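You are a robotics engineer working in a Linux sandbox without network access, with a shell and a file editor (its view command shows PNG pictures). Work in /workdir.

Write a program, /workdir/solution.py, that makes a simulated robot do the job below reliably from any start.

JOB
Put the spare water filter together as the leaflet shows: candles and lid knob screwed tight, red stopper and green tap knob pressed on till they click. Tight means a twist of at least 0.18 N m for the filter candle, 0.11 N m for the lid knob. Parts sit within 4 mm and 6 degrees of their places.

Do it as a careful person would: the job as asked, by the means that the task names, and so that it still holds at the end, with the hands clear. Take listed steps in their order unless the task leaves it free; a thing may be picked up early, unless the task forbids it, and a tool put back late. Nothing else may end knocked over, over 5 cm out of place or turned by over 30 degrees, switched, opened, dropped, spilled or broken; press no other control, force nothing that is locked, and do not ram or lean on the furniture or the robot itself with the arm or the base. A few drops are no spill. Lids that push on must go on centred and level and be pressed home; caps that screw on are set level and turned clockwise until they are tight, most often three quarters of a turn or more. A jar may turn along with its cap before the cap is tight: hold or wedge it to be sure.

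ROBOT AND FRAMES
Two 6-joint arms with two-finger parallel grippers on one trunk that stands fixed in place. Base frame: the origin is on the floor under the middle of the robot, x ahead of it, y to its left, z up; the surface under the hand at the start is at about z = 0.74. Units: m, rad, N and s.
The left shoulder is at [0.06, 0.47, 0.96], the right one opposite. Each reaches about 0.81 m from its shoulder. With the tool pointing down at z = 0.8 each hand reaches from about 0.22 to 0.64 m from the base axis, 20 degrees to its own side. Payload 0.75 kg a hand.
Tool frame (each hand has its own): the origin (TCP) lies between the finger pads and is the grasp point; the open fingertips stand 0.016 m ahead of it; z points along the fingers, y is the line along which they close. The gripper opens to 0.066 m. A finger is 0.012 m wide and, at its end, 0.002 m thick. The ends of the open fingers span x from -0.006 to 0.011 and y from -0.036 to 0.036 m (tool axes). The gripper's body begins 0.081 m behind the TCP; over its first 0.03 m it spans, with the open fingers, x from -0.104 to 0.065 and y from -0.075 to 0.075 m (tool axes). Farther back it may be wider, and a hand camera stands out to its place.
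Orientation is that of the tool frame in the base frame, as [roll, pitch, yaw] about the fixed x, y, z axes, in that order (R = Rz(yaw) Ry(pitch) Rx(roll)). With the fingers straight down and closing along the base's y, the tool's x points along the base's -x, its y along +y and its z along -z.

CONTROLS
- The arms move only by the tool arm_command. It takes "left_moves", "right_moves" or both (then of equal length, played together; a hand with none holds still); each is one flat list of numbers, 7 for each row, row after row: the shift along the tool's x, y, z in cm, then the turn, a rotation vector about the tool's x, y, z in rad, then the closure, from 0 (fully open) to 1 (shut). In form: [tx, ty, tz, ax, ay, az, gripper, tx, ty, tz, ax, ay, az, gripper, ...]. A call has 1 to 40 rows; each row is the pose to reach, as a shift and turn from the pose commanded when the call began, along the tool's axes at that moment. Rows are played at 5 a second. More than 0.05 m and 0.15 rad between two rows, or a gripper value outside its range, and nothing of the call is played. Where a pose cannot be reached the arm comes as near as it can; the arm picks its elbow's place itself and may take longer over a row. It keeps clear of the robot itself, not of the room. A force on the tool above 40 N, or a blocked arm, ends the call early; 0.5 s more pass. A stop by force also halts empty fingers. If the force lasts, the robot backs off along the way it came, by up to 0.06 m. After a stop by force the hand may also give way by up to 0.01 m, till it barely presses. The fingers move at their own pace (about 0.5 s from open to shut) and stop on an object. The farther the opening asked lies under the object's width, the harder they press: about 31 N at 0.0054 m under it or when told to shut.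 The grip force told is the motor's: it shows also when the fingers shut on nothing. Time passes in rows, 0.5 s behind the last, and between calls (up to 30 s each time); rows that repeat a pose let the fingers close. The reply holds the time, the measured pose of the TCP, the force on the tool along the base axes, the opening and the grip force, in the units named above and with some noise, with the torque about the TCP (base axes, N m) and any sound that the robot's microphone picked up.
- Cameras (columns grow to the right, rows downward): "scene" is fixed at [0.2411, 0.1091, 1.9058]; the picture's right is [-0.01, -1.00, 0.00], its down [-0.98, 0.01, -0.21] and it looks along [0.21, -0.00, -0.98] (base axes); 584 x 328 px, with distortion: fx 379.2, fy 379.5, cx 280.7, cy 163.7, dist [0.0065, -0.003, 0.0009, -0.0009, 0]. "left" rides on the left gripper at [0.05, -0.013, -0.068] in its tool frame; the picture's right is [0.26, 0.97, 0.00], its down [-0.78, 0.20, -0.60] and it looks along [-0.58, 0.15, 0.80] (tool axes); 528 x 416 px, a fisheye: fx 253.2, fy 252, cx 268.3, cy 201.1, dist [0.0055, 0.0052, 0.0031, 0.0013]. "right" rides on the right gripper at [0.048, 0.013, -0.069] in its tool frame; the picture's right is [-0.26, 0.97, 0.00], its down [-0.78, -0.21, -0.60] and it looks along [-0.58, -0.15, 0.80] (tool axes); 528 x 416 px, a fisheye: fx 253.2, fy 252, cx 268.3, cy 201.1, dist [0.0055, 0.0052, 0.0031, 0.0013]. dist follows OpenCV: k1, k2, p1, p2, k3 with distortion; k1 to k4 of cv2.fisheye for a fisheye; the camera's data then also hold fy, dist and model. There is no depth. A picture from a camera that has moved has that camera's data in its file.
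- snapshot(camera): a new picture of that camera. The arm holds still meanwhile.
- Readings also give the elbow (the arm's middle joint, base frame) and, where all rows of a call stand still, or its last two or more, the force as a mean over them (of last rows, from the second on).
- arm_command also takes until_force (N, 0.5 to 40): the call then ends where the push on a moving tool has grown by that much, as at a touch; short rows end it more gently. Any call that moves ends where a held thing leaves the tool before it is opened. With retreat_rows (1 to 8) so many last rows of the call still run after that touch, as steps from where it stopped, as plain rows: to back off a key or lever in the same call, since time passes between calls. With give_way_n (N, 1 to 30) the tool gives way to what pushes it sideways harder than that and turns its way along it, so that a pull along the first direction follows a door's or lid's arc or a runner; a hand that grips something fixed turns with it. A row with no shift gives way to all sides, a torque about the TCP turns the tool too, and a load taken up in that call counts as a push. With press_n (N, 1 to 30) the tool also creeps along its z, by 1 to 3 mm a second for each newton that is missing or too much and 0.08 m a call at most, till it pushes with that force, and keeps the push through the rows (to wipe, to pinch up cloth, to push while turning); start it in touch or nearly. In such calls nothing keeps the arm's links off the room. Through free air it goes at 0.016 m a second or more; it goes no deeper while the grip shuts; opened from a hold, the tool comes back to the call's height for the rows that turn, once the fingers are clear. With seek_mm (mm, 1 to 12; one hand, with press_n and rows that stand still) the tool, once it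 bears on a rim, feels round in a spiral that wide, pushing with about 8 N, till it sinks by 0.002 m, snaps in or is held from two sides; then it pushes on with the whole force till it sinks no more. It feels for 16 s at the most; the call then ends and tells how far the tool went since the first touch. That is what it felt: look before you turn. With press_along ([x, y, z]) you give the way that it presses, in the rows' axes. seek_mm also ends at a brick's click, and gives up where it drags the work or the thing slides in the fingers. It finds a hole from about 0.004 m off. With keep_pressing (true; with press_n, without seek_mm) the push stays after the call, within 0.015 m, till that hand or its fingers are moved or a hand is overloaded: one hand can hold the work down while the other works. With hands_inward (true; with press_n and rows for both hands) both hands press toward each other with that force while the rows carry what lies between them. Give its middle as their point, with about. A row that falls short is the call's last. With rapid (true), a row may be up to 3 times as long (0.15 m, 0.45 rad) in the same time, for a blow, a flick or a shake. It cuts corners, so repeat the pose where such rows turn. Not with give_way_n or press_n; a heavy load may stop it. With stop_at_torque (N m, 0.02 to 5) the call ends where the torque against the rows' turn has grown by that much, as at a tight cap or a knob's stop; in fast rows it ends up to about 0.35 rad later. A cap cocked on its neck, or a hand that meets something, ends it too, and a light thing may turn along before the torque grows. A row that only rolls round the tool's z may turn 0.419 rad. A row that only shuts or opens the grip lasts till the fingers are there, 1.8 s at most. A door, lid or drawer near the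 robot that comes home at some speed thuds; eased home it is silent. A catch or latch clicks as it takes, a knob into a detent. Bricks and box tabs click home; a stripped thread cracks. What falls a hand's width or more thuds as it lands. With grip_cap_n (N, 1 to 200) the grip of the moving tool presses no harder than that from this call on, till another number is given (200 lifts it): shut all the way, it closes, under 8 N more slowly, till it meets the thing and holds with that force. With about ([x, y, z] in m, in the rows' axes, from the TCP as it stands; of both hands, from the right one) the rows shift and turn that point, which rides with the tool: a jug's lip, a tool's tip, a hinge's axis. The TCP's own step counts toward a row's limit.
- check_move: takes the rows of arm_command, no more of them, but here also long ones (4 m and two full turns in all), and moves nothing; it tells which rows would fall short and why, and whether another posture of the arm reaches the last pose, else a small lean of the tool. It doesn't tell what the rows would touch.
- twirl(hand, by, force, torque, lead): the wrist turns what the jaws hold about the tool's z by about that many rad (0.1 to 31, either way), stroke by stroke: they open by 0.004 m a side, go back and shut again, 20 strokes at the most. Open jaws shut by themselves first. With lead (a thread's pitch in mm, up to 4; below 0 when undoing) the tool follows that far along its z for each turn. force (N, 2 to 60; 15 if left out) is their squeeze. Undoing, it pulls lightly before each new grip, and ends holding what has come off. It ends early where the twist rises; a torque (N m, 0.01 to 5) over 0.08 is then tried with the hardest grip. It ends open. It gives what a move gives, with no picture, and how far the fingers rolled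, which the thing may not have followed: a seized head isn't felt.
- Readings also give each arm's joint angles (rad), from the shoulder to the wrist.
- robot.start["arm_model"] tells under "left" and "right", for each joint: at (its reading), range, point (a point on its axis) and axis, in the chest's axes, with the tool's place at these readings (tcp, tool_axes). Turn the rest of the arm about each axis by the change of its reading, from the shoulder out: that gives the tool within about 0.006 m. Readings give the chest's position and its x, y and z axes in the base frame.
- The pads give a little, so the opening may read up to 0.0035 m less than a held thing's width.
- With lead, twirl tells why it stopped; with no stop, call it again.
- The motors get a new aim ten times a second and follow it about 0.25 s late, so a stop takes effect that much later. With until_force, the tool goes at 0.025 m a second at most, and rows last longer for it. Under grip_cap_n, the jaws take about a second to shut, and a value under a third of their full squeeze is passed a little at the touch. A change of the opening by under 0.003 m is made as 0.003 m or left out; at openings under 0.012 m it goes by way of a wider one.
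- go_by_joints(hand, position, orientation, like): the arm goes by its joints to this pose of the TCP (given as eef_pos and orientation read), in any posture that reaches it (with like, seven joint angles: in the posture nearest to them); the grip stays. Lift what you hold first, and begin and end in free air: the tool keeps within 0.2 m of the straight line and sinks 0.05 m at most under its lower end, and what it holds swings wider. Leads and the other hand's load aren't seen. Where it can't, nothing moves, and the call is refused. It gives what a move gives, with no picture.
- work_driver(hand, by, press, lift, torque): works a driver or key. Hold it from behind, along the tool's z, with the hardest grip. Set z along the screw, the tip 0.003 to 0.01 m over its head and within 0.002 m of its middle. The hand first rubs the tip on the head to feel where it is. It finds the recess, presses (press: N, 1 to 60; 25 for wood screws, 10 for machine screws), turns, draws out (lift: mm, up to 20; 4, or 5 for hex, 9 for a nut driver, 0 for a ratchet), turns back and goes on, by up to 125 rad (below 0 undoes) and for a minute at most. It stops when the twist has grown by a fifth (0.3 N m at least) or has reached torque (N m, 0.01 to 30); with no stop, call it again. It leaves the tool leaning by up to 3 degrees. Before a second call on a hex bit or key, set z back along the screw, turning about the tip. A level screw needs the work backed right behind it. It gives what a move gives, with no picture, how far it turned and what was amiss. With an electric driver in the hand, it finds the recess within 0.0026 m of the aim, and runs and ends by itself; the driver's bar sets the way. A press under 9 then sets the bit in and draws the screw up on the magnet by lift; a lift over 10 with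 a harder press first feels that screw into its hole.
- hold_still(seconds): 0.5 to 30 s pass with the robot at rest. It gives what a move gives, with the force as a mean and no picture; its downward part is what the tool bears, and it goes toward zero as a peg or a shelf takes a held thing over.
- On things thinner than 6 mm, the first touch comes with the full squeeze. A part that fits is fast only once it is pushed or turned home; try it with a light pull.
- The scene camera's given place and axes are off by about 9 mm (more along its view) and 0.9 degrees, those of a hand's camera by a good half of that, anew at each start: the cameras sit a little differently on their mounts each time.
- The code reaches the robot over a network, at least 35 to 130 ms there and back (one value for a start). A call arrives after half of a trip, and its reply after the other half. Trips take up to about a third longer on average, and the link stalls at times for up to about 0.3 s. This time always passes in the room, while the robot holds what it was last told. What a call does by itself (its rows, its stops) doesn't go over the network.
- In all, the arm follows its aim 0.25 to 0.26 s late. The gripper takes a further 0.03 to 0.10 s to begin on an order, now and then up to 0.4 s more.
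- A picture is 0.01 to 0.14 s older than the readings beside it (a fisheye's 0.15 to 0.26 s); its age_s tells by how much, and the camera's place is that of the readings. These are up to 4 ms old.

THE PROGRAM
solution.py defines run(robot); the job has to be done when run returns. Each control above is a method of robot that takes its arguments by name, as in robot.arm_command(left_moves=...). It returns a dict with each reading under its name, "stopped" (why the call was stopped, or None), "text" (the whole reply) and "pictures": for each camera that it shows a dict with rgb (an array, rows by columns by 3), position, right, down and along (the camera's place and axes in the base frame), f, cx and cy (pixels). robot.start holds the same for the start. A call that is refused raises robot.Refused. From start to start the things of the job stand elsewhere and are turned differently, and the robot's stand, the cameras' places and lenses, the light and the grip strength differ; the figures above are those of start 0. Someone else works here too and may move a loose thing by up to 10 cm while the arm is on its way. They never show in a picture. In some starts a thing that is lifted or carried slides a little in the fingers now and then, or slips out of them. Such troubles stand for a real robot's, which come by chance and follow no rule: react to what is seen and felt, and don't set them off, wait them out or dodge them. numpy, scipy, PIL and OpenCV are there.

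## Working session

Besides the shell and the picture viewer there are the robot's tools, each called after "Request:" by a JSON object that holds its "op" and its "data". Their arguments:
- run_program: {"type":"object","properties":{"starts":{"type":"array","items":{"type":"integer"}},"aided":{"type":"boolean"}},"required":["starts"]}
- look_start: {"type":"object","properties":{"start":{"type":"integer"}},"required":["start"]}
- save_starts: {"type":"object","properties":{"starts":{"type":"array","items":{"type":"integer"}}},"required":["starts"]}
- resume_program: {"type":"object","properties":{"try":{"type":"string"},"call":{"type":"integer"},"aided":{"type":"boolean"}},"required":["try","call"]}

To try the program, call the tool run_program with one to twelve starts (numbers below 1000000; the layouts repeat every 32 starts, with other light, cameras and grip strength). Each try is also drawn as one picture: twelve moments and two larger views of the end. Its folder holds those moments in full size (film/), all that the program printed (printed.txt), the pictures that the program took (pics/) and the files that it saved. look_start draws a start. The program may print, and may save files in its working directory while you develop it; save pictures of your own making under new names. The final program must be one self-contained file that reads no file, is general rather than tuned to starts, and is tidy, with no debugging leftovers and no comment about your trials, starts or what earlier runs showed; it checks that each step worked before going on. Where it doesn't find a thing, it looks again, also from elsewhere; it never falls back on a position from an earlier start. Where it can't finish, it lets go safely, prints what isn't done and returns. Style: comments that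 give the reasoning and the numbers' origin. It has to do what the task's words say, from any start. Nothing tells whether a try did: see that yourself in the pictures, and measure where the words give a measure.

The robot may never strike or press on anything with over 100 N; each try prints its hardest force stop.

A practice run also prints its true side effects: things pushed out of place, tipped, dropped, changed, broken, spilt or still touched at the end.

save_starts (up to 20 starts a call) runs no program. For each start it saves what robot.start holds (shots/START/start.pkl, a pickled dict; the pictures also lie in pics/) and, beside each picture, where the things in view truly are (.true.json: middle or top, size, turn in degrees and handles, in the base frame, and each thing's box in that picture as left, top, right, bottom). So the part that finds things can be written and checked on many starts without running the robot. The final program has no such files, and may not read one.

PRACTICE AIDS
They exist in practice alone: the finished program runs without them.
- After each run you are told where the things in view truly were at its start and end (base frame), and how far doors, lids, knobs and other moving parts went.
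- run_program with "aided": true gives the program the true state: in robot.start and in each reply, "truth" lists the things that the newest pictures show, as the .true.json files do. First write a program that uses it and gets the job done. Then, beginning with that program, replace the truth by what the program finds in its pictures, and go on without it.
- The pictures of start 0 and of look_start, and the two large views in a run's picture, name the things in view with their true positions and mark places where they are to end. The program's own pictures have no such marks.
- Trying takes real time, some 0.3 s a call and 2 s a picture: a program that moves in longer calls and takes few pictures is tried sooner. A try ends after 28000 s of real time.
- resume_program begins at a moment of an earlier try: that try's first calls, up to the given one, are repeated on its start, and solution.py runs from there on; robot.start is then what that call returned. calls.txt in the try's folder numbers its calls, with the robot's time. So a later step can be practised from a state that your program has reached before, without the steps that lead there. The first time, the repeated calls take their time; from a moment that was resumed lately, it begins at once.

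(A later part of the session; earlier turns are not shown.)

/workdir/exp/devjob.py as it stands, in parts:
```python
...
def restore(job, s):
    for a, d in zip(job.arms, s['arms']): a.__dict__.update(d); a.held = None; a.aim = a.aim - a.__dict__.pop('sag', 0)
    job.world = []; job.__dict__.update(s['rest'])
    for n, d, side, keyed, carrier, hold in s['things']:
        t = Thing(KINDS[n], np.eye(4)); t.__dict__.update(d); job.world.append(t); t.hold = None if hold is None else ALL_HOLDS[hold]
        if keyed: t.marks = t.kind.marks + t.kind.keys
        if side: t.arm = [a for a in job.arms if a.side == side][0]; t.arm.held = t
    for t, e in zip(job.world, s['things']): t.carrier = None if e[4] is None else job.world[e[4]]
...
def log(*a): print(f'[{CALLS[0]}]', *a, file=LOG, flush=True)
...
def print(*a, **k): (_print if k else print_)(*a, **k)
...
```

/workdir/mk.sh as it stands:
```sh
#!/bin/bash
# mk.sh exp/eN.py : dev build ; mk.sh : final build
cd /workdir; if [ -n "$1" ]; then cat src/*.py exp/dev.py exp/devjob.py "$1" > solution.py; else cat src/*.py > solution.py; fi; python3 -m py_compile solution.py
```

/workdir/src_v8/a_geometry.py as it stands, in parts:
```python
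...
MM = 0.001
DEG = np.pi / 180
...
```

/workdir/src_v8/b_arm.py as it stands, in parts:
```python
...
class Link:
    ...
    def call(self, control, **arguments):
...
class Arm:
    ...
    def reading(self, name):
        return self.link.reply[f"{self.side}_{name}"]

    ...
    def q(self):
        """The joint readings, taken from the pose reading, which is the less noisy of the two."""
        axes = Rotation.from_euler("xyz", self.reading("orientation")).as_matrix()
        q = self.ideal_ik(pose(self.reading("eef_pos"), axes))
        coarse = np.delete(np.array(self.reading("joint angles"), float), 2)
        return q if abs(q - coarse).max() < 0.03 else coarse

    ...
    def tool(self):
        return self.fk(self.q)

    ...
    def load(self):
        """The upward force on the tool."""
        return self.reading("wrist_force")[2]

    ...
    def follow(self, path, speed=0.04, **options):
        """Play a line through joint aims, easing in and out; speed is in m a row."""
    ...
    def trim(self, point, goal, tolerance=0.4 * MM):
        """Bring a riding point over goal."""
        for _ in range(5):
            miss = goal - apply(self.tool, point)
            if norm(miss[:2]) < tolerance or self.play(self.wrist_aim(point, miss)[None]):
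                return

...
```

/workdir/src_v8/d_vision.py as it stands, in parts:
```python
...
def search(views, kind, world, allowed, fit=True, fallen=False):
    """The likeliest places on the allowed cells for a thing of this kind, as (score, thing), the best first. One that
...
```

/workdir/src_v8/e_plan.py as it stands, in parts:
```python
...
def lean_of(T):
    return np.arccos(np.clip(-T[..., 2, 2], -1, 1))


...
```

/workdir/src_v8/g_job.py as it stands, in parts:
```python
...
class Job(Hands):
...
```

```bash
cd /workdir && awk -F'[][]' '$2>=950' runs/033_start142/log.txt | cut -c1-230 | head -150
```

```text
[950]  let_go candle 0.8 1.5 1.0 candle in upper chamber: -29.5 -12.1 45.0 tilt 0 yaw 32/-80
[950] STACK [344. -91.] -81.0 t0 | cartridge -0 -1 60 | collar -0 -1 122 | chamber -0 -1 169 y1 | seal 30 -11 130 | seal -29 -13 130 | knob 0 -120 66 | stopper -0 36 146 | candle -29 -13 167
[950] CHECKPOINT 10 t=1358 real=2278 in calls=2125 cpu=71 mem=388
[950] STEP screw the second candle in
[950]  next_move candle right lean 32 cost 9.0 from [ 0.539 -0.344] -> holder [ 0.367 -0.326  0.749]
[961]   saw holder -0.2 0.5 0.8 yaw -0.2 score 0.96 n 96 moved 3.0/1.7
[968]   saw candle -0.8 -1.9 -0.1 tilt 91/91 score 0.65 n 119 moved 2.2/0.6
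[975]  lower -2.8 F 0
[982]  lower -1.6 F 1
[984]  close candle w 32.9 relax moved [1.8 0.9 3.5] close moved [-0.   0.5 -0.7] F 2
[984]  grasp candle width 32.9 tool miss [1.7 0.9 1.2]
[987]   saw held candle 0.1 -1.2 1.4 tilt 92/91 score 0.45 n 114 moved 1.6/0.7
[993]   saw held candle 0.4 -0.5 -0.6 score 0.48 n 115 moved 0.3/1.2
[993]   saw holder -0.4 0.2 1.1 yaw -0.2 score 0.79 n 24 moved 0.5/0.1
[1010]  lower 3.8 F 3 held candle 0.4 -0.4 0.2 tilt 1/1 | candle in holder: -62.0 1.0 48.0 tilt 1 yaw -49/-90
[1013]  let_go candle -0.3 -0.6 1.4 candle in holder: -62.0 0.0 48.0 tilt 0 yaw -49/-90
[1013]  next_move candle right lean 0 cost 0.2 from [ 0.366 -0.325] -> upper chamber [ 0.339 -0.124  0.867]
[1021]   saw upper chamber -0.3 0.6 1.5 yaw 0.1 score 0.71 n 355 moved 0.8/0.9
[1027]   saw candle 0.3 0.0 -0.5 score 0.57 n 103 moved 2.0/0.2
[1034]  lower -1.2 F 0
[1036]  close candle w 33.3 relax moved [-1.2 -0.5 -0.1] close moved [ 0.2 -0.2  0.3] F 0
[1036]  grasp candle width 33.3 tool miss [-2.  -1.9 -1.1]
[1039]   saw held candle 0.6 0.3 0.1 tilt 0/1 score 0.43 n 113 moved 1.1/1.1
[1044]   saw held candle 1.4 1.2 0.3 tilt 1/1 score 0.44 n 112 moved 0.4/0.6
[1044]   saw upper chamber 0.4 0.9 1.0 yaw -0.4 score 0.57 n 169 moved 0.8/0.5
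[1055]  lower 8.6 F 6 held candle 0.7 1.5 0.1 | candle in upper chamber: 30.3 -12.5 49.0 tilt 0 yaw 31/-80
[1055]     turn q5 -2.54 twist 0.018 F [-4 -5  6] off [0. 0. 0.] w 33.1 | candle in upper chamber: 30.3 -12.5 49.0 tilt 0 yaw 31/-80
[1056]     turn q5 -2.54 twist 0.033 F [ 2  1 14] off [ 0.4  0.1 -0.1] w 33.1 | candle in upper chamber: 30.3 -12.5 49.0 tilt 0 yaw 31/-80
[1057]     turn q5 -1.04 twist 0.058 F [ 3  1 14] off [ 0.8 -0.7 -0.7] w 33.1 | candle in upper chamber: 30.3 -12.5 49.0 tilt 0 yaw -57/-80
[1058]     turn q5 0.49 twist -0.005 F [ 0  1 15] off [ 0.5 -1.1 -1.3] w 33.1 | candle in upper chamber: 30.3 -12.5 49.0 tilt 0 yaw -145/-80
[1059]     turn q5 2.07 twist 0.044 F [ 2  2 13] off [ 0.1 -0.4 -1.7] w 32.9 | candle in upper chamber: 30.3 -12.5 48.0 tilt 0 yaw 127/-80
[1071]  close candle w 33.1 relax moved [-0.1 -0.9  0.8] close moved [-0.2 -0.2 -0. ] F 1
[1071]     turn q5 -2.60 twist -0.030 F [0 2 1] off [ 0. -0. -1.] w 33.1 | candle in upper chamber: 30.3 -12.5 48.0 tilt 0 yaw 102/-80
[1072]     turn q5 -2.60 twist -0.004 F [ 4  4 16] off [ 0.4  0.1 -1. ] w 33.1 | candle in upper chamber: 30.3 -12.5 48.0 tilt 0 yaw 102/-80
[1073]     turn q5 -1.08 twist 0.013 F [ 2  2 12] off [ 1.2 -0.4 -1.7] w 33.1 | candle in upper chamber: 30.3 -12.5 48.0 tilt 0 yaw 14/-80
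[1074]     turn q5 0.42 twist 0.060 F [ 2  0 15] off [ 0.6 -1.9 -2.2] w 33.1 | candle in upper chamber: 30.3 -12.5 47.0 tilt 0 yaw -74/-80
[1075]     turn q5 1.97 twist 0.020 F [ 1  0 18] off [-0.5 -1.4 -3. ] w 33.1 | candle in upper chamber: 30.3 -12.5 47.0 tilt 0 yaw -162/-80
[1087]  close candle w 33.1 relax moved [-0.2 -0.6 -0. ] close moved [-0.3  0.6  0. ] F 3
[1087]     turn q5 -2.60 twist -0.027 F [0 0 3] off [-0.  -0.  -1.3] w 33.1 | candle in upper chamber: 29.3 -12.3 47.0 tilt 0 yaw 166/-80
[1088]     turn q5 -2.60 twist -0.057 F [ 2  2 16] off [ 0.2 -0.  -1.3] w 33.1 | candle in upper chamber: 29.3 -12.3 47.0 tilt 0 yaw 166/-80
[1089]     turn q5 -1.04 twist 0.030 F [ 1  0 13] off [-0.  -0.5 -2.2] w 33.1 | candle in upper chamber: 29.3 -12.3 47.0 tilt 0 yaw 79/-80
[1090]     turn q5 0.47 twist 0.027 F [ 0  0 15] off [-0.2 -0.5 -2.7] w 33.1 | candle in upper chamber: 29.3 -12.3 46.0 tilt 0 yaw -9/-80
[1091]     turn q5 1.98 twist 0.067 F [ 1 -1 13] off [-0.8 -0.1 -3.7] w 33.0 | candle in upper chamber: 29.3 -12.3 46.0 tilt 0 yaw -96/-80
[1107]  close candle w 56.3 relax moved [-0.1  0.7  2.7] close moved [-3.1  3.7 -0.8] F 1
[1110]  let_go candle 15.5 -7.7 -10.5 candle in upper chamber: 30.6 -11.4 46.0 tilt 0 yaw 9/87
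[1110] MISHAP the fingers did not close on the candle; trying again
[1125]   saw candle 1.0 0.8 -7.8 score 0.52 n 155 moved 17.0/0.2
[1125]  find_again candle 1.0 0.8 -7.8
[1130]   saw candle 0.2 0.3 -2.8 score 0.65 n 104 moved 5.1/0.2
[1138]  lower -1.1 F 0
[1140]  close candle w 33.3 relax moved [ 0.2 -0.4 -1.1] close moved [ 0.1 -0.2 -0.1] F 1
[1140]  grasp candle width 33.3 tool miss [ 0.6 -0.9 -2.3]
[1140]     turn q5 0.08 twist 0.027 F [2 1 1] off [0. 0. 0.] w 33.3 | candle in upper chamber: 29.7 -12.5 46.0 tilt 0 yaw 9/87
[1141]     turn q5 0.08 twist -0.007 F [ 1  1 18] off [0.4 0.1 0. ] w 33.3 | candle in upper chamber: 29.7 -12.5 46.0 tilt 0 yaw 9/87
[1142]     turn q5 1.61 twist 0.027 F [ 4  3 14] off [ 1.7  0.5 -0.1] w 33.1 | candle in upper chamber: 29.7 -12.5 45.0 tilt 0 yaw -78/87
[1154]  close candle w 32.3 relax moved [-0.  -0.5 -1.2] close moved [-0.8 -0.2 -0.2] F 0
[1154]     turn q5 -2.60 twist 0.011 F [1 0 0] off [ 0.   0.  -0.2] w 32.3 | candle in upper chamber: 29.6 -11.5 45.0 tilt 0 yaw -129/87
[1155]     turn q5 -2.60 twist 0.026 F [ 3  2 17] off [ 0.2 -0.2 -0.2] w 32.3 | candle in upper chamber: 29.6 -11.5 45.0 tilt 0 yaw -129/87
[1156]     turn q5 -2.06 twist 0.098 F [ 3  2 15] off [ 0.3 -0.5 -0.4] w 32.3 | candle in upper chamber: 29.6 -11.5 45.0 tilt 0 yaw -159/87
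[1157]     turn q5 -1.95 twist 0.159 F [ 1  1 15] off [ 0.2 -0.6 -0.4] w 32.3 | candle in upper chamber: 29.6 -11.5 45.0 tilt 0 yaw -166/87
[1158]     turn q5 -1.89 twist 0.240 F [ 1  0 16] off [ 0.2 -0.6 -0.4] w 32.3 | candle in upper chamber: 29.6 -11.5 45.0 tilt 0 yaw -170/87
[1159]     turn q5 -1.85 twist 0.280 F [ 0 -1 15] off [ 0.2 -0.7 -0.4] w 32.3 | candle in upper chamber: 29.6 -11.5 45.0 tilt 0 yaw -171/87
[1160]     turn q5 -1.83 twist 0.287 F [ 1 -1 16] off [-0.2 -1.3 -0.4] w 32.3 | candle in upper chamber: 29.9 -11.9 45.0 tilt 0 yaw -173/86
[1161]  screw True turned 18.5 twist 0.349
[1164]  let_go candle 16.6 -5.8 -9.5 candle in upper chamber: 30.1 -11.4 45.0 tilt 0 yaw -174/85
[1164] STACK [344. -91.] -81.0 t0 | cartridge -0 -1 60 | collar 1 0 122 | chamber 48 -46 179 y166 | seal 20 -26 140 | seal 79 -40 140 | knob 0 -120 66 | stopper 39 -81 156 | candle 80 -41 177 | candle 21 -27 177
[1164] CHECKPOINT 11 t=1677 real=2905 in calls=2746 cpu=77 mem=403
[1164] STEP line the upper chamber up again
[1174]   saw crock 0.4 0.8 -0.3 yaw 0.3 score 0.34 n 189 moved 0.5/0.2
[1182]   saw upper chamber 38.0 55.3 -9.4 yaw -165.3 score -0.08 n 555 moved 0.0/0.0
[1182] MISHAP the upper chamber is not where it was; trying again
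[1199]   saw upper chamber 38.0 55.3 -9.4 yaw -165.3 score -0.08 n 711 moved 0.0/0.0
[1199]   saw upper chamber 1.1 2.0 -2.7 yaw -163.0 score 0.25 n 560 moved 7.7/2.5
[1199]  find_again upper chamber 1.1 2.0 -2.7 yaw -163.0
[1211]   saw crock -34.6 -49.2 -0.3 yaw 0.3 score -0.05 n 223 moved 0.0/0.0
[1211] MISHAP the crock is not where it was; trying again
[1227]   saw crock -34.6 -49.2 -0.3 yaw 0.3 score -0.07 n 159 moved 0.0/0.0
[1227]   saw crock -44.6 -19.2 -0.3 yaw 0.3 score -0.10 n 161 moved 0.0/0.0
[1292] FAILED Traceback (most recent call last):
[1309]   saw crock -34.6 -49.2 -0.3 yaw 0.3 score -0.02 n 96 moved 0.0/0.0
[1309]   saw crock 0.4 5.8 -0.3 yaw 0.3 score 0.02 n 283 moved 0.0/0.0
[1377] GAVE UP
```

```bash
cd /workdir && awk -F'[][]' '$2>=640 || $2==""' runs/033_start149/log.txt | cut -c1-230 | head -150
```

```text
[641]  lower 5.5 F 10 held seal -2.1 -0.4 1.3 | seal in upper chamber: -29.2 -12.1 8.0 tilt 0 yaw 32/-94
[644]  let_go seal -2.2 -0.8 0.8 seal in upper chamber: -29.2 -12.1 8.0 tilt 0 yaw 32/-94
[655]   saw upper chamber -2.0 -1.8 1.5 yaw -0.0 score 0.78 n 272 moved 0.5/0.1
[655]   saw seal -1.5 -1.5 0.9 score 0.32 n 86 moved 0.7/0.0
[655] STACK [351. -93.] -94.0 t0 | cartridge 0 0 60 | collar 0 2 122 | chamber -1 3 169 y0 | seal -30 -9 130 | knob -0 -120 66 | stopper -1 39 146
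[655] CHECKPOINT 8 t=869 real=1505 in calls=1327 cpu=67 mem=411
[655] STEP put the second seal on
[655]  next_move seal right lean 0 cost 1.6 from [ 0.591 -0.39 ] -> upper chamber [ 0.339 -0.116  0.866]
[663]   saw upper chamber -2.0 -1.8 0.9 yaw 0.5 score 0.79 n 321 moved 0.6/0.5
[669]   saw seal 1.0 0.0 1.0 score 0.51 n 68 moved 1.4/0.1
[674]  lower 0.3 F 1
[676]  close seal w 8.7 relax moved [ 0.8  0.8 -0.2] close moved [0.  0.4 0.1] F -0
[676]  grasp seal width 8.7 tool miss [1.5 2.5 0.2]
[679]   saw held seal 0.6 0.9 0.0 tilt 0/1 score 0.77 n 56 moved 3.1/0.4
[681]    >> arm_command {} heard: thud | stopped in row 10 (right hand): the held thing left the tool
[681]    MOVED candle seal [ 0.344 -0.062  0.87 ] [ 0.443 -0.126  0.745] hands [0.74 0.28]
[681] MISHAP the right arm was stopped: stopped in row 10 (right hand): the held thing left the tool; the commanded pose is now the measured one; trying again
[709]   saw seal -1.7 -0.1 0.7 tilt 2/180 score 0.51 n 120 moved 0.6/1.9
[709]  find_again seal -1.6 -0.2 0.1 tilt 0/180
[709]  next_move seal right pinch lean 35 cost 4.6 from [ 0.442 -0.12 ] -> None [ 0.54 -0.14  0.74]
[717]   saw seal -1.7 -0.3 1.4 tilt 0/180 score 0.48 n 64 moved 1.3/0.1
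[725]  lower -0.3 F 1
[727]  close seal w 28.2 relax moved [-0.2 -0.1  0.4] close moved [0.3 0.5 0.5] F -1
[727]  grasp seal width 28.2 tool miss [-1.8 -0.4  0.6]
[730]   saw held seal -2.5 -0.3 -0.9 tilt 0/179 score 0.38 n 74 moved 2.2/0.1
[736]   saw held seal -2.5 1.9 -3.7 tilt 1/180 score 0.54 n 74 moved 2.4/0.5
[743]  lower 1.6 F 6 held seal -2.2 1.1 -1.4 tilt 0/179 | 
[746]  let_go seal -1.6 1.7 0.0 tilt 0/180 
[746]  next_move seal right lean 0 cost 1.6 from [ 0.54  -0.139] -> upper chamber [ 0.339 -0.116  0.865]
[757]   saw upper chamber -2.5 -1.7 1.2 yaw 0.5 score 0.81 n 259 moved 0.6/0.2
[764]   saw seal -1.4 0.6 0.3 tilt 0/180 score 0.58 n 66 moved 1.1/0.0
[769]  lower 0.4 F 1
[771]  close seal w 8.7 relax moved [ 0.3  0.1 -0. ] close moved [0.2 0.  0.2] F -0
[771]  grasp seal width 8.7 tool miss [-2.1 -2.2  0.6]
[774]   saw held seal -1.5 0.6 -0.2 tilt 0/179 score 0.88 n 55 moved 3.3/0.4
[783]   saw held seal -1.6 -1.0 0.7 tilt 1/177 score 0.28 n 57 moved 2.8/0.1
[783]   saw upper chamber -2.3 -1.8 1.3 yaw 0.3 score 0.61 n 125 moved 0.3/0.3
[784]    >> arm_command {} stopped in row 8 (right hand): the held thing left the tool
[797]  lower 5.2 F 6 held seal -10.1 -4.9 -12.1 tilt 2/112 | seal in upper chamber: 19.4 -7.0 21.0 tilt 112 yaw 0/-93
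[797] MISHAP the seal slipped out of the fingers; trying again
[812]   saw upper chamber -2.0 -1.0 1.1 yaw 0.9 score 0.79 n 422 moved 3.3/1.6
[812] FAILED Traceback (most recent call last):
  File "solution.py", line 2594, in whole
    log('STEP', name); job.persist(step); log(stack(job)); checkpoint(job, k)
                       ~~~~~~~~~~~^^^^^^
  File "solution.py", line 2344, in persist
    self.free_hands()
    ~~~~~~~~~~~~~~~^^
  File "solution.py", line 2032, in free_hands
    self.find_again(thing)
    ~~~~~~~~~~~~~~~^^^^^^^
  File "solution.py", line 2526, in g
    r = f(self, *a, **k); log(f' {name} {show(self, r, *a, **k)}'); return r
  File "solution.py", line 1807, in find_again
    if not self.find_stack(thing, views):
           ~~~~~~~~~~~~~~~^^^^^^^^^^^^^^
  File "solution.py", line 1836, in find_stack
    return part is thing or self.sighted(thing, views, ASKEW, thing.kind.radius / 3, least=0.3)
                            ~~~~~~~~~~~~^^^^^^^^^^^^^^^^^^^^^^^^^^^^^^^^^^^^^^^^^^^^^^^^^^^^^^^
  File "solution.py", line 2519, in sighted
    before = thing.T; r = _sighted(self, thing, views, *a, **k); d = inv(before) @ thing.T
                          ~~~~~~~~^^^^^^^^^^^^^^^^^^^^^^^^^^^^^
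  File "solution.py", line 1771, in sighted
                             ~~~~~~~~~~~~~~~~~^~~~~~~~~~~~
TypeError: can't multiply sequence by non-int of type 'numpy.bool'

[825]   saw upper chamber -2.2 -1.2 1.1 yaw 2.1 score 0.79 n 411 moved 0.3/1.2
[825] GIVE UP FAILED Traceback (most recent call last):
  File "solution.py", line 2594, in whole
    log('STEP', name); job.persist(step); log(stack(job)); checkpoint(job, k)
                       ~~~~~~~~~~~^^^^^^
  File "solution.py", line 2344, in persist
    self.free_hands()
    ~~~~~~~~~~~~~~~^^
  File "solution.py", line 2032, in free_hands
    self.find_again(thing)
    ~~~~~~~~~~~~~~~^^^^^^^
  File "solution.py", line 2526, in g
    r = f(self, *a, **k); log(f' {name} {show(self, r, *a, **k)}'); return r
  File "solution.py", line 1807, in find_again
    if not self.find_stack(thing, views):
           ~~~~~~~~~~~~~~~^^^^^^^^^^^^^^
  File "solution.py", line 1836, in find_stack
    return part is thing or self.sighted(thing, views, ASKEW, thing.kind.radius / 3, least=0.3)
                            ~~~~~~~~~~~~^^^^^^^^^^^^^^^^^^^^^^^^^^^^^^^^^^^^^^^^^^^^^^^^^^^^^^^
  File "solution.py", line 2519, in sighted
    before = thing.T; r = _sighted(self, thing, views, *a, **k); d = inv(before) @ thing.T
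                          ~~~~~~~~^^^^^^^^^^^^^^^^^^^^^^^^^^^^^
  File "solution.py", line 1771, in sighted
                             ~~~~~~~~~~~~~~~~~^~~~~~~~~~~~
TypeError: can't multiply sequence by non-int of type 'numpy.bool'

During handling of the above exception, another exception occurred:

Traceback (most recent call last):
  File "solution.py", line 2598, in whole
    try: job.give_up(); log('GAVE UP')
         ~~~~~~~~~~~^^
  File "solution.py", line 2355, in give_up
    self.free_hands()
    ~~~~~~~~~~~~~~~^^
  File "solution.py", line 2032, in free_hands
    self.find_again(thing)
    ~~~~~~~~~~~~~~~^^^^^^^
  File "solution.py", line 2526, in g
    r = f(self, *a, **k); log(f' {name} {show(self, r, *a, **k)}'); return r
  File "solution.py", line 1807, in find_again
    if not self.find_stack(thing, views):
           ~~~~~~~~~~~~~~~^^^^^^^^^^^^^^
  File "solution.py", line 1836, in find_stack
    return part is thing or self.sighted(thing, views, ASKEW, thing.kind.radius / 3, least=0.3)
                            ~~~~~~~~~~~~^^^^^^^^^^^^^^^^^^^^^^^^^^^^^^^^^^^^^^^^^^^^^^^^^^^^^^^
  File "solution.py", line 2519, in sighted
    before = thing.T; r = _sighted(self, thing, views, *a, **k); d = inv(before) @ thing.T
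                          ~~~~~~~~^^^^^^^^^^^^^^^^^^^^^^^^^^^^^
  File "solution.py", line 1771, in sighted
TypeError: can't multiply sequence by non-int of type 'numpy.bool'
```

```bash
cd /workdir && ls runs/033_start142 | grep -v view_ | head -30; sed -n 1090,1112p runs/033_start142/calls.txt | cut -c1-330; grep -h "left the tool" runs/03[0-3]*/log.txt runs/02[89]*/log.txt | grep ">>" | wc -l; ls runs/033_start142/film
```

```text
calls.txt
ck_0.pkl
ck_1.pkl
ck_10.pkl
ck_11.pkl
ck_2.pkl
ck_3.pkl
ck_4.pkl
ck_5.pkl
ck_6.pkl
ck_7.pkl
ck_8.pkl
ck_9.pkl
film
film.png
log.txt
pics
printed.txt
solution.py
1090 1567.5 s arm_command
1091 1571.0 s arm_command
1092 1572.7 s arm_command
1093 1573.5 s arm_command
1094 1574.7 s arm_command
1095 1579.4 s arm_command
1096 1584.0 s arm_command
1097 1585.8 s arm_command
1098 1587.0 s arm_command
1099 1588.2 s arm_command
1100 1589.5 s arm_command
1101 1590.3 s arm_command
1102 1591.2 s arm_command
1103 1592.0 s arm_command
1104 1592.9 s arm_command
1105 1593.7 s arm_command
1106 1595.0 s arm_command
1107 1596.7 s arm_command
1108 1597.6 s arm_command
1109 1598.6 s arm_command
1110 1600.4 s arm_command
1111 1601.3 s arm_command
1112 1602.3 s arm_command
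16
00_0s.png
01_55s.png
02_106s.png
03_206s.png
04_319s.png
05_490s.png
06_672s.png
07_877s.png
08_1080s.png
09_1334s.png
10_1643s.png
11_1969s.png
```

View /workdir/runs/033_start142/film.png

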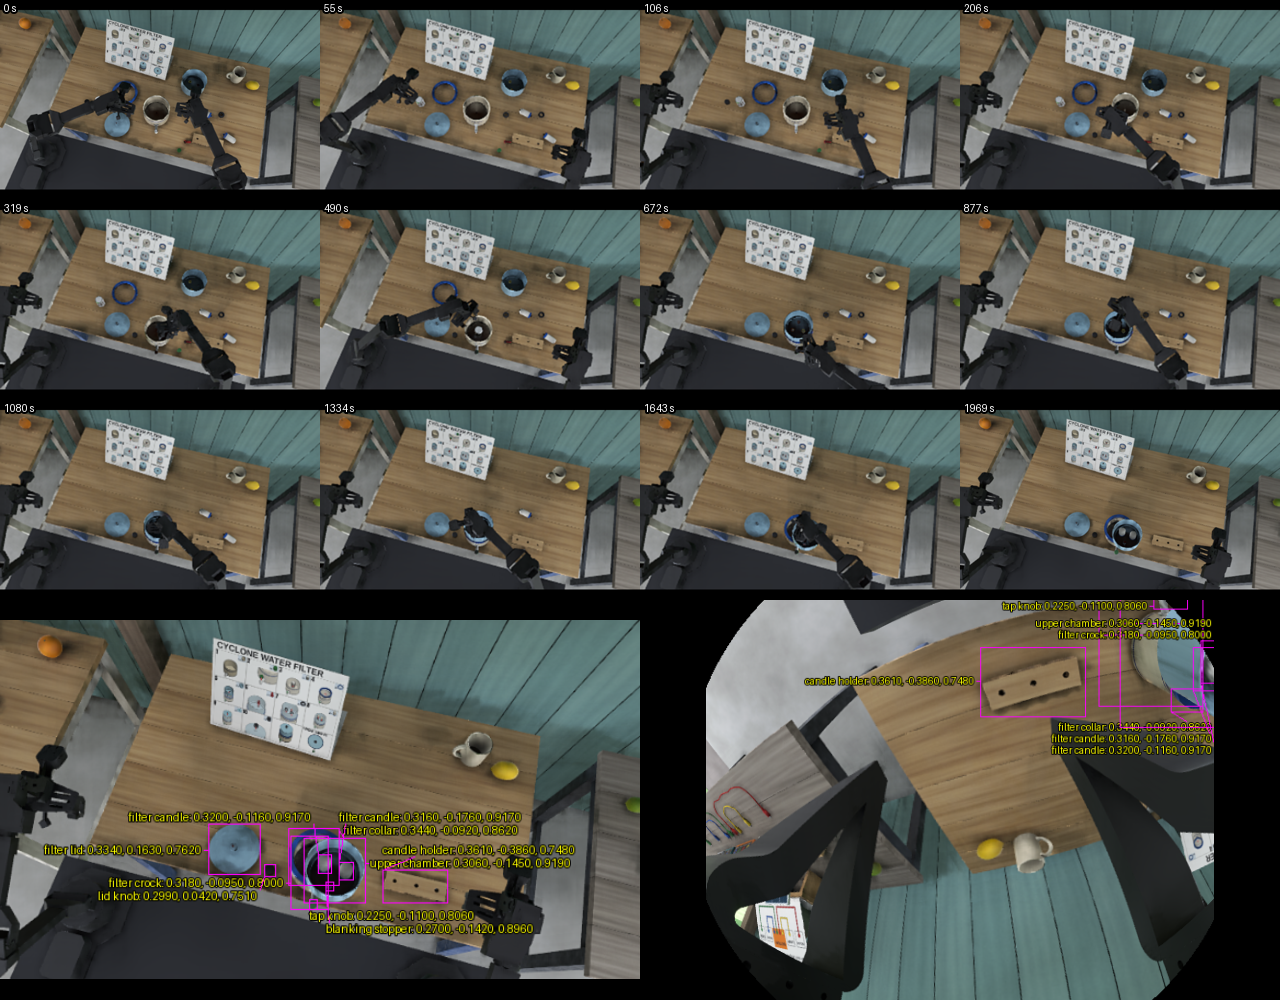

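```bash
cd /workdir && cat > /tmp/rg.py <<'EOF'
import re,glob,numpy as np
R=[]
for f in sorted(glob.glob('runs/03[1-3]_*/log.txt')+glob.glob('runs/02[89]_*/log.txt')):
    L=open(f).read().split('\n'); prev=None; step=''
    for i,l in enumerate(L):
        if 'STEP' in l: step=l.split('STEP')[1]; prev=None
        m=re.search(r'\[(\d+)\] +turn q5 (\S+) .* off \[([^\]]*)\] w (\S+) \| candle in upper chamber: (\S+) (\S+) (\S+) tilt (\S+) yaw (\S+)/(\S+)',l)
        if m:
            cur=(int(m[1]),float(m[2]),[float(x) for x in m[3].split()],float(m[9]),float(m[10]))
            if prev and cur[1]<-2.5 and prev[1]>1.5:
                cl=[x for x in L[i-3:i] if 'close candle' in x]
                dc=(cur[4]-prev[4]+180)%360-180
                dy=((cur[3]-prev[3]+180)%360-180)
                R.append((f.split('/')[1],step[11:17],cur[0],cur[0]-prev[0],dc,round(dy+ (2.5-prev[1])*57.3),prev[2],cl[0].split('candle')[1] if cl else ''))
            prev=cur
print(len(R))
import collections
print(collections.Counter(r[4] for r in R))
print(collections.Counter(r[3] for r in R))
print(sorted(collections.Counter(int(r[5]//10*10) for r in R).items()))
for r in R:
    if abs(r[4])>=3 or abs(r[5])>25: print(r)
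EOF
python3 /tmp/rg.py; grep -n "class Hold" -A75 src/e_plan.py
```

```text
261
Counter({0.0: 212, 1.0: 33, -1.0: 15, 2.0: 1})
Counter({12: 95, 10: 39, 8: 36, 9: 32, 11: 25, 7: 14, 13: 12, 14: 5, 15: 3})
[(-10, 88), (0, 172), (50, 1)]
('029_start118', 'first ', 1305, 10, -1.0, 58, [0.1, -1.1, -1.5], ' w 33.0 relax moved [ 0.4 -2.8 -0.1] close moved [-0.2  0.1  0.2] F 3')
24:class Hold:
25-    """How a kind of thing is held, in mm: the point `pad` (tool x, z) goes to this radius and height on the thing,
26-    which is `width` thick there, and the fingers open by `play` more. The hand may lean about the line of closing;
27-    when seating, by `lean` degrees at most. That line is level, or slants by `slant` degrees at most. The hand comes
28-    from the thing's top end, or from its foot if `end` is 180."""
29-
30-    def __init__(self, radius, height, width, pad, lean=0, play=22, slant=8, end=0):
31-        self.width, self.slant = width * MM, slant * DEG
32-        self.seating = abs(LEANS) < (lean + 1) * DEG
33-        self.opening = min(self.width + play * MM, FULL_OPENING)
34-        self.release = min(self.width + 10 * MM, FULL_OPENING)
35-        # The full squeeze comes 5.4 mm under the width, and the pads give by 3.5 mm; under 12 mm the jaws simply shut.
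36-        self.squeeze = self.width - 10 * MM if width > 22 else 0
37-        sides = shift(y=np.unique([-radius, radius]) * MM, z=height * MM) @ spin("x", end * DEG)
38-        points = (TURNS[:, None] @ sides).reshape(-1, 4, 4)
39-        # Tool poses in the thing's frame, by lean and by direction.
40-        self.grasps = points @ (spin("y", np.pi - LEANS) @ shift(-pad[0] * MM, 0, -pad[1] * MM))[:, None]
41-
42-
43-# Parts that are screwed lie on the tool's axis (pad x = 0) and are held without lean, so that the wrist can turn them.
44-HOLDS = {
45-    CROCK: Hold(75, 108, 6, (3, 4), lean=45),
46-    TAP_KNOB: Hold(0, 11, 23, (3, 8), lean=20),
47-    CARTRIDGE: Hold(0, 62, 44, (3, 5), lean=20),
48-    COLLAR: Hold(73.5, 14, 14.5, (3, 9), lean=30),
49-    CHAMBER: Hold(74, 84, 4, (3, 4), lean=30),
50-    STOPPER: Hold(0, 32, 14, (3, 10), lean=20),
51-    SEAL: Hold(14, 8, 9, (4.3, 14.5), lean=20, play=14),  # by its wall, so that it stays round
52-    CANDLE: Hold(0, 66, 34.5, (0, 11)),  # by the fingertips, so that the fingers turn clear of the chamber's rim
53-    LID: Hold(0, 28, 22.5, (3, 11), lean=30),
54-    LID_KNOB: Hold(0, 11, 31, (0, 10)),
55-}
56-# Shallow holds with little play, which only serve to bring a thing out of a tight or far spot, or off its head.
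57-PINCHES = {
58-    TAP_KNOB: [Hold(0, height, 23, (4, 14), play=10, slant=31, end=end) for height, end in ((14, 0), (6, 180))],
59-    CARTRIDGE: [Hold(0, height, 44, (4, 12), play=12, slant=slant, end=end)
60-                for height, slant, end in ((66, 8, 0), (60, 46, 0), (16, 46, 180))],
61-    STOPPER: [Hold(0, height, 14, (4, 13), play=10, slant=31, end=end) for height in (21, 28, 36) for end in (0, 180)],
62-    SEAL: [Hold(0, 6, 33, (4, 13), play=15)],
63-    CANDLE: [Hold(0, height, 35, (4, 12), play=12, slant=46, end=end) for height in (14, 40, 66) for end in (0, 180)],
64-    LID_KNOB: [Hold(0, 15, 31, (4, 14), play=12)],
65-}
66-
67-
68-def finger_points(opening):
69-    """Points along the fingers' edges. Touches on the table put the tips 3 mm beyond where the camera sees them end."""
70-    corners = finger_corners(opening, 3)
71-    corners[:, 0, :, 2] += 3 * MM
72-    return corners.reshape(-1, 3)
73-
74-
75-def hand_points(opening):
76-    return np.vstack([finger_points(opening), BODY])
77-
78-
79-def lean_of(T):
80-    return np.arccos(np.clip(-T[..., 2, 2], -1, 1))
81-
82-
83-def off_table(T, opening):
84-    """Tool poses, raised as far as it takes to keep the fingertips off the table."""
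85-    lowest = apply(T, finger_points(opening).reshape(2, -1, 3)[:, :28].reshape(-1, 3))[..., 2].min(-1)
86-    return shift(z=np.maximum(TABLE + TIP_ROOM - lowest, 0)) @ T
87-
88-
89-def gaps(points, things):
90-    """How far each point is from the things and from the robot's plate."""
91-    flat = points.reshape(-1, 3)
92-    gap = np.minimum(np.maximum(flat[:, 0] - PLATE_FRONT, flat[:, 2] - PLATE_TOP), FAR)
93-    for thing in things:
94-        offset = flat - thing.middle
95-        near = np.flatnonzero(np.einsum("ni,ni->n", offset, offset) < (thing.kind.reach + FAR) ** 2)
96-        if len(near):
97-            gap[near] = np.minimum(gap[near], thing.distance(flat[near]))
98-    return gap.reshape(points.shape[:-1])
99-
```

```bash
cd /workdir && cat > exp/e14.py <<'EOF'
def run(robot):
    job = JOB[0] = Job(robot); arm = job.arms[1]
    S = pickle.load(open('/workdir/runs/033_start142/view_1044.pkl', 'rb'))[3]; restore(job, S); arm.held = None
    def show(r):
        tt = r.get('truth', [])
        log(f"q {arm.q.round(3)} tool {arm.tool[:3,3].round(4)} lean {lean_of(arm.tool)/DEG:.1f} w {arm.width/MM:.1f} gf {arm.reading('finger_force')} F {arm.reading('wrist_force')} tq {arm.twist:.3f}",
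            [(t['name'], t['centre'], t['yaw'], t['tilt']) for t in tt if t['name'] in ('upper chamber', 'filter candle', 'filter collar')])
    log(robot.start['text'][:1500]); show(robot.start)
    c = 1 - 40.5 / 66
    for k in range(14):
        r = job.link.call('arm_command', right_moves=[v for a in (0.12, 0.24, 0.36) for v in (0, 0, 0, 0, 0, -a, c)]); show(r)
        if k in (0, 2, 5): job.link.call('snapshot', camera='right')
EOF
./mk.sh exp/e14.py
```

```text
(no output)
```

Request:
{"op": "resume_program", "data": {"try": "033_start142", "call": 1094, "aided": true}}

```text
start 142: the program ran to its end; ended at 1593 s after 17 calls; force stops 0; side effects: wf chamber is still touched; picture: runs/034_start142/film.png
truly, at the start (base frame, m): filter crock middle [0.435, -0.056, 0.8], turned -77.0 degrees; mineral cartridge middle [0.438, 0.302, 0.778], turned 16.0 degrees; filter collar middle [0.541, 0.178, 0.75], turned -89.0 degrees; upper chamber middle [0.7, -0.227, 0.787], turned -160.0 degrees; filter lid middle [0.334, 0.163, 0.762], turned -90.0 degrees; candle seal middle [0.499, -0.227, 0.745], turned 41.0 degrees; candle seal middle [0.555, -0.437, 0.745], turned -138.0 degrees; tap knob middle [0.277, -0.234, 0.75], turned 121.0 degrees; blanking stopper middle [0.337, -0.27, 0.749], turned -143.0 degrees; lid knob middle [0.424, 0.388, 0.751], turned -21.0 degrees; filter candle middle [0.421, -0.503, 0.757], turned 166.0 degrees; filter candle middle [0.536, -0.341, 0.757], turned -11.0 degrees; candle holder middle [0.37, -0.385, 0.748], turned -90.0 degrees
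truly, at the end (base frame, m): filter crock middle [0.318, -0.095, 0.8], turned -81.0 degrees; mineral cartridge middle [0.343, -0.091, 0.8], turned 100.0 degrees; filter collar middle [0.343, -0.092, 0.862], turned -86.0 degrees; upper chamber middle [0.343, -0.093, 0.909], turned -80.0 degrees; filter lid middle [0.334, 0.163, 0.762], turned -90.0 degrees; candle seal middle [0.337, -0.124, 0.87], turned -118.0 degrees; candle seal middle [0.325, -0.066, 0.87], turned -74.0 degrees; tap knob middle [0.225, -0.11, 0.806], turned 179.0 degrees; blanking stopper middle [0.378, -0.087, 0.886], turned -137.0 degrees; lid knob middle [0.299, 0.042, 0.751], turned -10.0 degrees; filter candle middle [0.326, -0.065, 0.907], turned 32.0 degrees; filter candle middle [0.336, -0.125, 0.908], turned -127.0 degrees; candle holder middle [0.361, -0.386, 0.748], turned -89.0 degrees
```

```bash
cd /workdir; cut -c1-420 runs/034_start142/log.txt; ls runs/034_start142/pics
```

```text
[0] time: 1574.7
left_eef_pos: [0.2513, 0.4907, 1.1158]
left_orientation: [-3.128, 0.051, -3.035]
left_wrist_force: [0.1, 0.1, 0.2]
left_mean force: [0.21, 0.14, -0.11]
left_torque: [0.03, 0.02, 0.01]
left_grip_width: 0.0655
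left_finger_force: 0.1
left_joint angles: [-0.126, -0.56, 0.0, 1.897, 0.016, 1.756, -0.016]
left_elbow: [-0.0483, 0.4562, 1.2459]
right_eef_pos: [0.3381, -0.1288, 0.9377]
right_orientation: [-3.096, -0.014, 1.469]
right_wrist_force: [-2.5, -2.0, -0.6]
right_mean force: [-1.48, -1.73, -0.86]
right_torque: [-0.04, 0.0, 0.01]
right_grip_width: 0.0409
right_finger_force: 0.1
right_joint angles: [0.866, 0.337, 0.0, 1.525, 0.047, 1.292, 2.524]
right_elbow: [0.1612, -0.3519, 1.2241]
right joints allow a turn about the tool's z of: [0.524, -5.585]
chest position: [-0.0001, -0.0, 0.9601]
chest axes: [[1.0, 0.0, 0.0], [0.0, 1.0, 0.0], [0.0, 0.0, 1.0]]
[0] q [0.866 0.336 1.526 0.047 1.294 2.525] tool [ 0.3392 -0.1261  0.9391] lean 2.6 w 40.9 gf 0.1 F [-2.5, -2.0, -0.6] tq 0.008 [('filter collar', [0.343, -0.092, 0.862], -86.0, 0), ('upper chamber', [0.343, -0.093, 0.909], -80.0, 0), ('filter candle', [0.326, -0.065, 0.907], 32.0, 0), ('filter candle', [0.336, -0.124, 0.908], -128.0, 0)]
[1] q [0.867 0.335 1.523 0.05  1.294 2.167] tool [ 0.3391 -0.1251  0.9403] lean 2.8 w 40.9 gf 0.0 F [-0.3, 0.9, 0.2] tq -0.002 [('filter collar', [0.343, -0.092, 0.862], -86.0, 0), ('upper chamber', [0.343, -0.093, 0.909], -80.0, 0), ('filter candle', [0.326, -0.065, 0.907], 32.0, 0), ('filter candle', [0.336, -0.124, 0.908], -128.0, 0)]
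[3] q [0.867 0.335 1.524 0.05  1.292 1.809] tool [ 0.3394 -0.1249  0.9401] lean 2.8 w 40.9 gf 0.0 F [0.1, -1.0, -0.2] tq -0.026 [('filter collar', [0.343, -0.092, 0.862], -86.0, 0), ('upper chamber', [0.343, -0.093, 0.909], -80.0, 0), ('filter candle', [0.326, -0.065, 0.907], 32.0, 0), ('filter candle', [0.336, -0.124, 0.908], -128.0, 0)]
[4] q [0.867 0.335 1.524 0.052 1.291 1.448] tool [ 0.339  -0.1246  0.94  ] lean 3.0 w 40.9 gf 0.0 F [-0.4, 0.2, 0.5] tq 0.012 [('filter collar', [0.343, -0.092, 0.862], -86.0, 0), ('upper chamber', [0.343, -0.093, 0.909], -80.0, 0), ('filter candle', [0.326, -0.065, 0.907], 32.0, 0), ('filter candle', [0.336, -0.124, 0.908], -128.0, 0)]
[6] q [0.868 0.335 1.524 0.051 1.293 1.094] tool [ 0.3386 -0.1246  0.94  ] lean 2.9 w 40.9 gf 0.1 F [-0.9, -1.6, 0.0] tq 0.004 [('filter collar', [0.343, -0.092, 0.862], -86.0, 0), ('upper chamber', [0.343, -0.093, 0.909], -80.0, 0), ('filter candle', [0.326, -0.065, 0.907], 32.0, 0), ('filter candle', [0.336, -0.124, 0.908], -128.0, 0)]
[7] q [0.87  0.335 1.527 0.052 1.291 0.728] tool [ 0.3375 -0.1242  0.9395] lean 2.9 w 40.8 gf 0.0 F [0.7, 0.6, -0.1] tq 0.034 [('filter collar', [0.343, -0.092, 0.862], -86.0, 0), ('upper chamber', [0.343, -0.093, 0.909], -80.0, 0), ('filter candle', [0.326, -0.065, 0.907], 32.0, 0), ('filter candle', [0.336, -0.124, 0.908], -128.0, 0)]
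[8] q [0.871 0.335 1.527 0.05  1.29  0.372] tool [ 0.3376 -0.1243  0.9393] lean 2.8 w 40.9 gf 0.1 F [0.7, 0.3, 0.0] tq 0.003 [('filter collar', [0.343, -0.092, 0.862], -86.0, 0), ('upper chamber', [0.343, -0.093, 0.909], -80.0, 0), ('filter candle', [0.326, -0.065, 0.907], 32.0, 0), ('filter candle', [0.336, -0.124, 0.908], -128.0, 0)]
[10] q [0.87  0.335 1.528 0.052 1.287 0.007] tool [ 0.3377 -0.1238  0.9392] lean 3.0 w 40.9 gf 0.1 F [0.1, 0.4, 0.0] tq 0.011 [('filter collar', [0.343, -0.092, 0.862], -86.0, 0), ('upper chamber', [0.343, -0.093, 0.909], -80.0, 0), ('filter candle', [0.326, -0.065, 0.907], 32.0, 0), ('filter candle', [0.336, -0.124, 0.908], -128.0, 0)]
[11] q [ 0.87   0.334  1.528  0.051  1.291 -0.352] tool [ 0.3374 -0.1247  0.9393] lean 2.9 w 40.9 gf 0.0 F [-0.4, -1.1, -0.6] tq -0.006 [('filter collar', [0.343, -0.092, 0.862], -86.0, 0), ('upper chamber', [0.343, -0.093, 0.909], -80.0, 0), ('filter candle', [0.326, -0.065, 0.907], 32.0, 0), ('filter candle', [0.336, -0.124, 0.908], -128.0, 0)]
[12] q [ 0.869  0.335  1.527  0.052  1.291 -0.714] tool [ 0.3379 -0.1245  0.9393] lean 2.9 w 40.9 gf 0.1 F [-0.3, -0.2, -0.5] tq 0.004 [('filter collar', [0.343, -0.092, 0.862], -86.0, 0), ('upper chamber', [0.343, -0.093, 0.909], -80.0, 0), ('filter candle', [0.326, -0.065, 0.907], 32.0, 0), ('filter candle', [0.336, -0.124, 0.908], -128.0, 0)]
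[13] q [ 0.869  0.335  1.528  0.05   1.289 -1.067] tool [ 0.3384 -0.1246  0.9393] lean 2.8 w 40.9 gf 0.2 F [1.0, 1.7, -0.4] tq 0.011 [('filter collar', [0.343, -0.092, 0.862], -86.0, 0), ('upper chamber', [0.343, -0.093, 0.909], -80.0, 0), ('filter candle', [0.326, -0.065, 0.907], 32.0, 0), ('filter candle', [0.336, -0.124, 0.908], -128.0, 0)]
[14] q [ 0.871  0.335  1.527  0.052  1.293 -1.428] tool [ 0.3369 -0.1243  0.9395] lean 2.9 w 40.9 gf 0.0 F [-0.2, 1.1, 0.0] tq 0.008 [('filter collar', [0.343, -0.092, 0.862], -86.0, 0), ('upper chamber', [0.343, -0.093, 0.909], -80.0, 0), ('filter candle', [0.326, -0.065, 0.907], 32.0, 0), ('filter candle', [0.336, -0.124, 0.908], -128.0, 0)]
[15] q [ 0.871  0.334  1.528  0.051  1.292 -1.793] tool [ 0.3373 -0.1245  0.9395] lean 2.8 w 40.9 gf 0.1 F [-0.9, -1.0, -1.2] tq -0.026 [('filter collar', [0.343, -0.092, 0.862], -86.0, 0), ('upper chamber', [0.343, -0.093, 0.909], -80.0, 0), ('filter candle', [0.326, -0.065, 0.907], 32.0, 0), ('filter candle', [0.336, -0.125, 0.908], -127.0, 0)]
[16] q [ 0.87   0.335  1.527  0.05   1.291 -2.149] tool [ 0.3376 -0.1246  0.9392] lean 2.8 w 40.9 gf 0.0 F [0.6, 1.1, -0.4] tq 0.036 [('filter collar', [0.343, -0.092, 0.862], -86.0, 0), ('upper chamber', [0.343, -0.093, 0.909], -80.0, 0), ('filter candle', [0.326, -0.065, 0.907], 32.0, 0), ('filter candle', [0.336, -0.125, 0.908], -127.0, 0)]
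[17] q [ 0.867  0.336  1.526  0.051  1.292 -2.514] tool [ 0.3385 -0.1249  0.9393] lean 2.9 w 40.9 gf 0.0 F [0.8, 0.1, -0.6] tq 0.001 [('filter collar', [0.343, -0.092, 0.862], -86.0, 0), ('upper chamber', [0.343, -0.093, 0.909], -80.0, 0), ('filter candle', [0.326, -0.065, 0.907], 32.0, 0), ('filter candle', [0.336, -0.125, 0.908], -127.0, 0)]
1159_right.json
1159_right.png
1162_right.json
1162_right.png
1166_right.json
1166_right.png
```

```bash
cd /workdir && cat > exp/e14.py <<'EOF'
def run(robot):
    job = JOB[0] = Job(robot); arm = job.arms[1]
    S = pickle.load(open('/workdir/runs/033_start142/view_1044.pkl', 'rb'))[3]; restore(job, S); arm.held = None
    def show(r):
        tt = r.get('truth', [])
        log(f"q5 {arm.q[5]:.2f} tool {arm.tool[:3,3].round(4)} lean {lean_of(arm.tool)/DEG:.1f} w {arm.width/MM:.1f} gf {arm.reading('finger_force')} F {arm.reading('wrist_force')} tq {arm.twist:.3f}",
            [(t['name'][-7:], t['centre'], t['yaw'], t['tilt']) for t in tt if t['name'] in ('upper chamber', 'filter candle')][::2])
    show(robot.start)
    arm.closure = 1 - 40.5 / 66; arm.aim = arm.q
    _play = arm.play
    def play(*a, **k):
        r = _play(*a, **k); show(job.link.reply); return r
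    arm.play = play
    for k in range(5):
        log('round', k)
        arm.follow([np.r_[arm.aim[:5], -2.6]])
        if abs([t['yaw'] for t in job.link.reply['truth'] if t['name'] == 'upper chamber'][0] + 80) > 15: break
        arm.follow([np.r_[arm.aim[:5], 2.52]])
        arm.trim(np.zeros(3), np.array([0.337, -0.1245 - 0.001 * (k + 1), 0]))
    job.link.call('snapshot', camera='right')
EOF
./mk.sh exp/e14.py
```

```text
(no output)
```

Request:
{"op": "resume_program", "data": {"try": "033_start142", "call": 1094, "aided": true}}

```text
start 142: the program ran to its end; ended at 1586 s after 4 calls; force stops 0; side effects: wf chamber is still touched; wf candle1 is still touched; wf seal1 does not stay where it was left; wf candle0 does not stay where it was left; wf plug does not stay where it was left; wf candle1 does not stay where it was left; picture: runs/035_start142/film.png
truly, at the start (base frame, m): filter crock middle [0.435, -0.056, 0.8], turned -77.0 degrees; mineral cartridge middle [0.438, 0.302, 0.778], turned 16.0 degrees; filter collar middle [0.541, 0.178, 0.75], turned -89.0 degrees; upper chamber middle [0.7, -0.227, 0.787], turned -160.0 degrees; filter lid middle [0.334, 0.163, 0.762], turned -90.0 degrees; candle seal middle [0.499, -0.227, 0.745], turned 41.0 degrees; candle seal middle [0.555, -0.437, 0.745], turned -138.0 degrees; tap knob middle [0.277, -0.234, 0.75], turned 121.0 degrees; blanking stopper middle [0.337, -0.27, 0.749], turned -143.0 degrees; lid knob middle [0.424, 0.388, 0.751], turned -21.0 degrees; filter candle middle [0.421, -0.503, 0.757], turned 166.0 degrees; filter candle middle [0.536, -0.341, 0.757], turned -11.0 degrees; candle holder middle [0.37, -0.385, 0.748], turned -90.0 degrees
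truly, at the end (base frame, m): filter crock middle [0.318, -0.095, 0.8], turned -81.0 degrees; mineral cartridge middle [0.343, -0.091, 0.8], turned 100.0 degrees; filter collar middle [0.342, -0.092, 0.862], turned -81.0 degrees; upper chamber middle [0.273, -0.138, 0.943], turned 77.0 degrees; filter lid middle [0.334, 0.163, 0.762], turned -90.0 degrees; candle seal middle [0.27, -0.118, 0.896], turned 39.0 degrees; candle seal middle [0.258, -0.174, 0.91], turned 82.0 degrees; blanking stopper middle [0.231, -0.129, 0.938], turned 16.0 degrees; lid knob middle [0.299, 0.042, 0.751], turned -10.0 degrees; filter candle middle [0.275, -0.17, 0.943], turned -176.0 degrees; filter candle middle [0.288, -0.113, 0.928], turned -33.0 degrees; candle holder middle [0.361, -0.386, 0.748], turned -89.0 degrees
```

```bash
cd /workdir; cut -c1-420 runs/035_start142/log.txt; ls runs/035_start142/pics runs/035_start142/film
```

```text
[0] q5 2.53 tool [ 0.3392 -0.1261  0.9391] lean 2.6 w 40.9 gf 0.1 F [-2.5, -2.0, -0.6] tq 0.008 [('chamber', [0.343, -0.093, 0.909], -80.0, 0), (' candle', [0.336, -0.124, 0.908], -128.0, 0)]
[0] round 0
[1] q5 0.31 tool [ 0.3398 -0.1271  0.9399] lean 2.5 w 41.1 gf 0.4 F [-1.3, -0.3, 5.7] tq -0.389 [('chamber', [0.342, -0.093, 0.912], -65.0, 2), (' candle', [0.344, -0.125, 0.909], -113.0, 2)]
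[2] q5 -2.15 tool [ 0.337  -0.1196  0.9458] lean 3.8 w 40.5 gf 0.0 F [1.4, 4.4, 5.8] tq -0.134 [('chamber', [0.272, -0.108, 0.941], 49.0, 29), (' candle', [0.298, -0.093, 0.928], -60.0, 29)]
[3] q5 -2.59 tool [ 0.3346 -0.1196  0.9459] lean 3.4 w 40.5 gf 0.0 F [-0.8, 5.6, 8.9] tq -0.153 [('chamber', [0.272, -0.138, 0.943], 77.0, 30), (' candle', [0.288, -0.113, 0.928], -33.0, 30)]
runs/035_start142/film:
00_1573s.png
01_1573s.png
02_1573s.png
03_1573s.png
04_1573s.png
05_1573s.png
06_1586s.png
07_1586s.png
08_1586s.png
09_1586s.png
10_1586s.png
11_1586s.png

runs/035_start142/pics:
1162_right.json
1162_right.png
```

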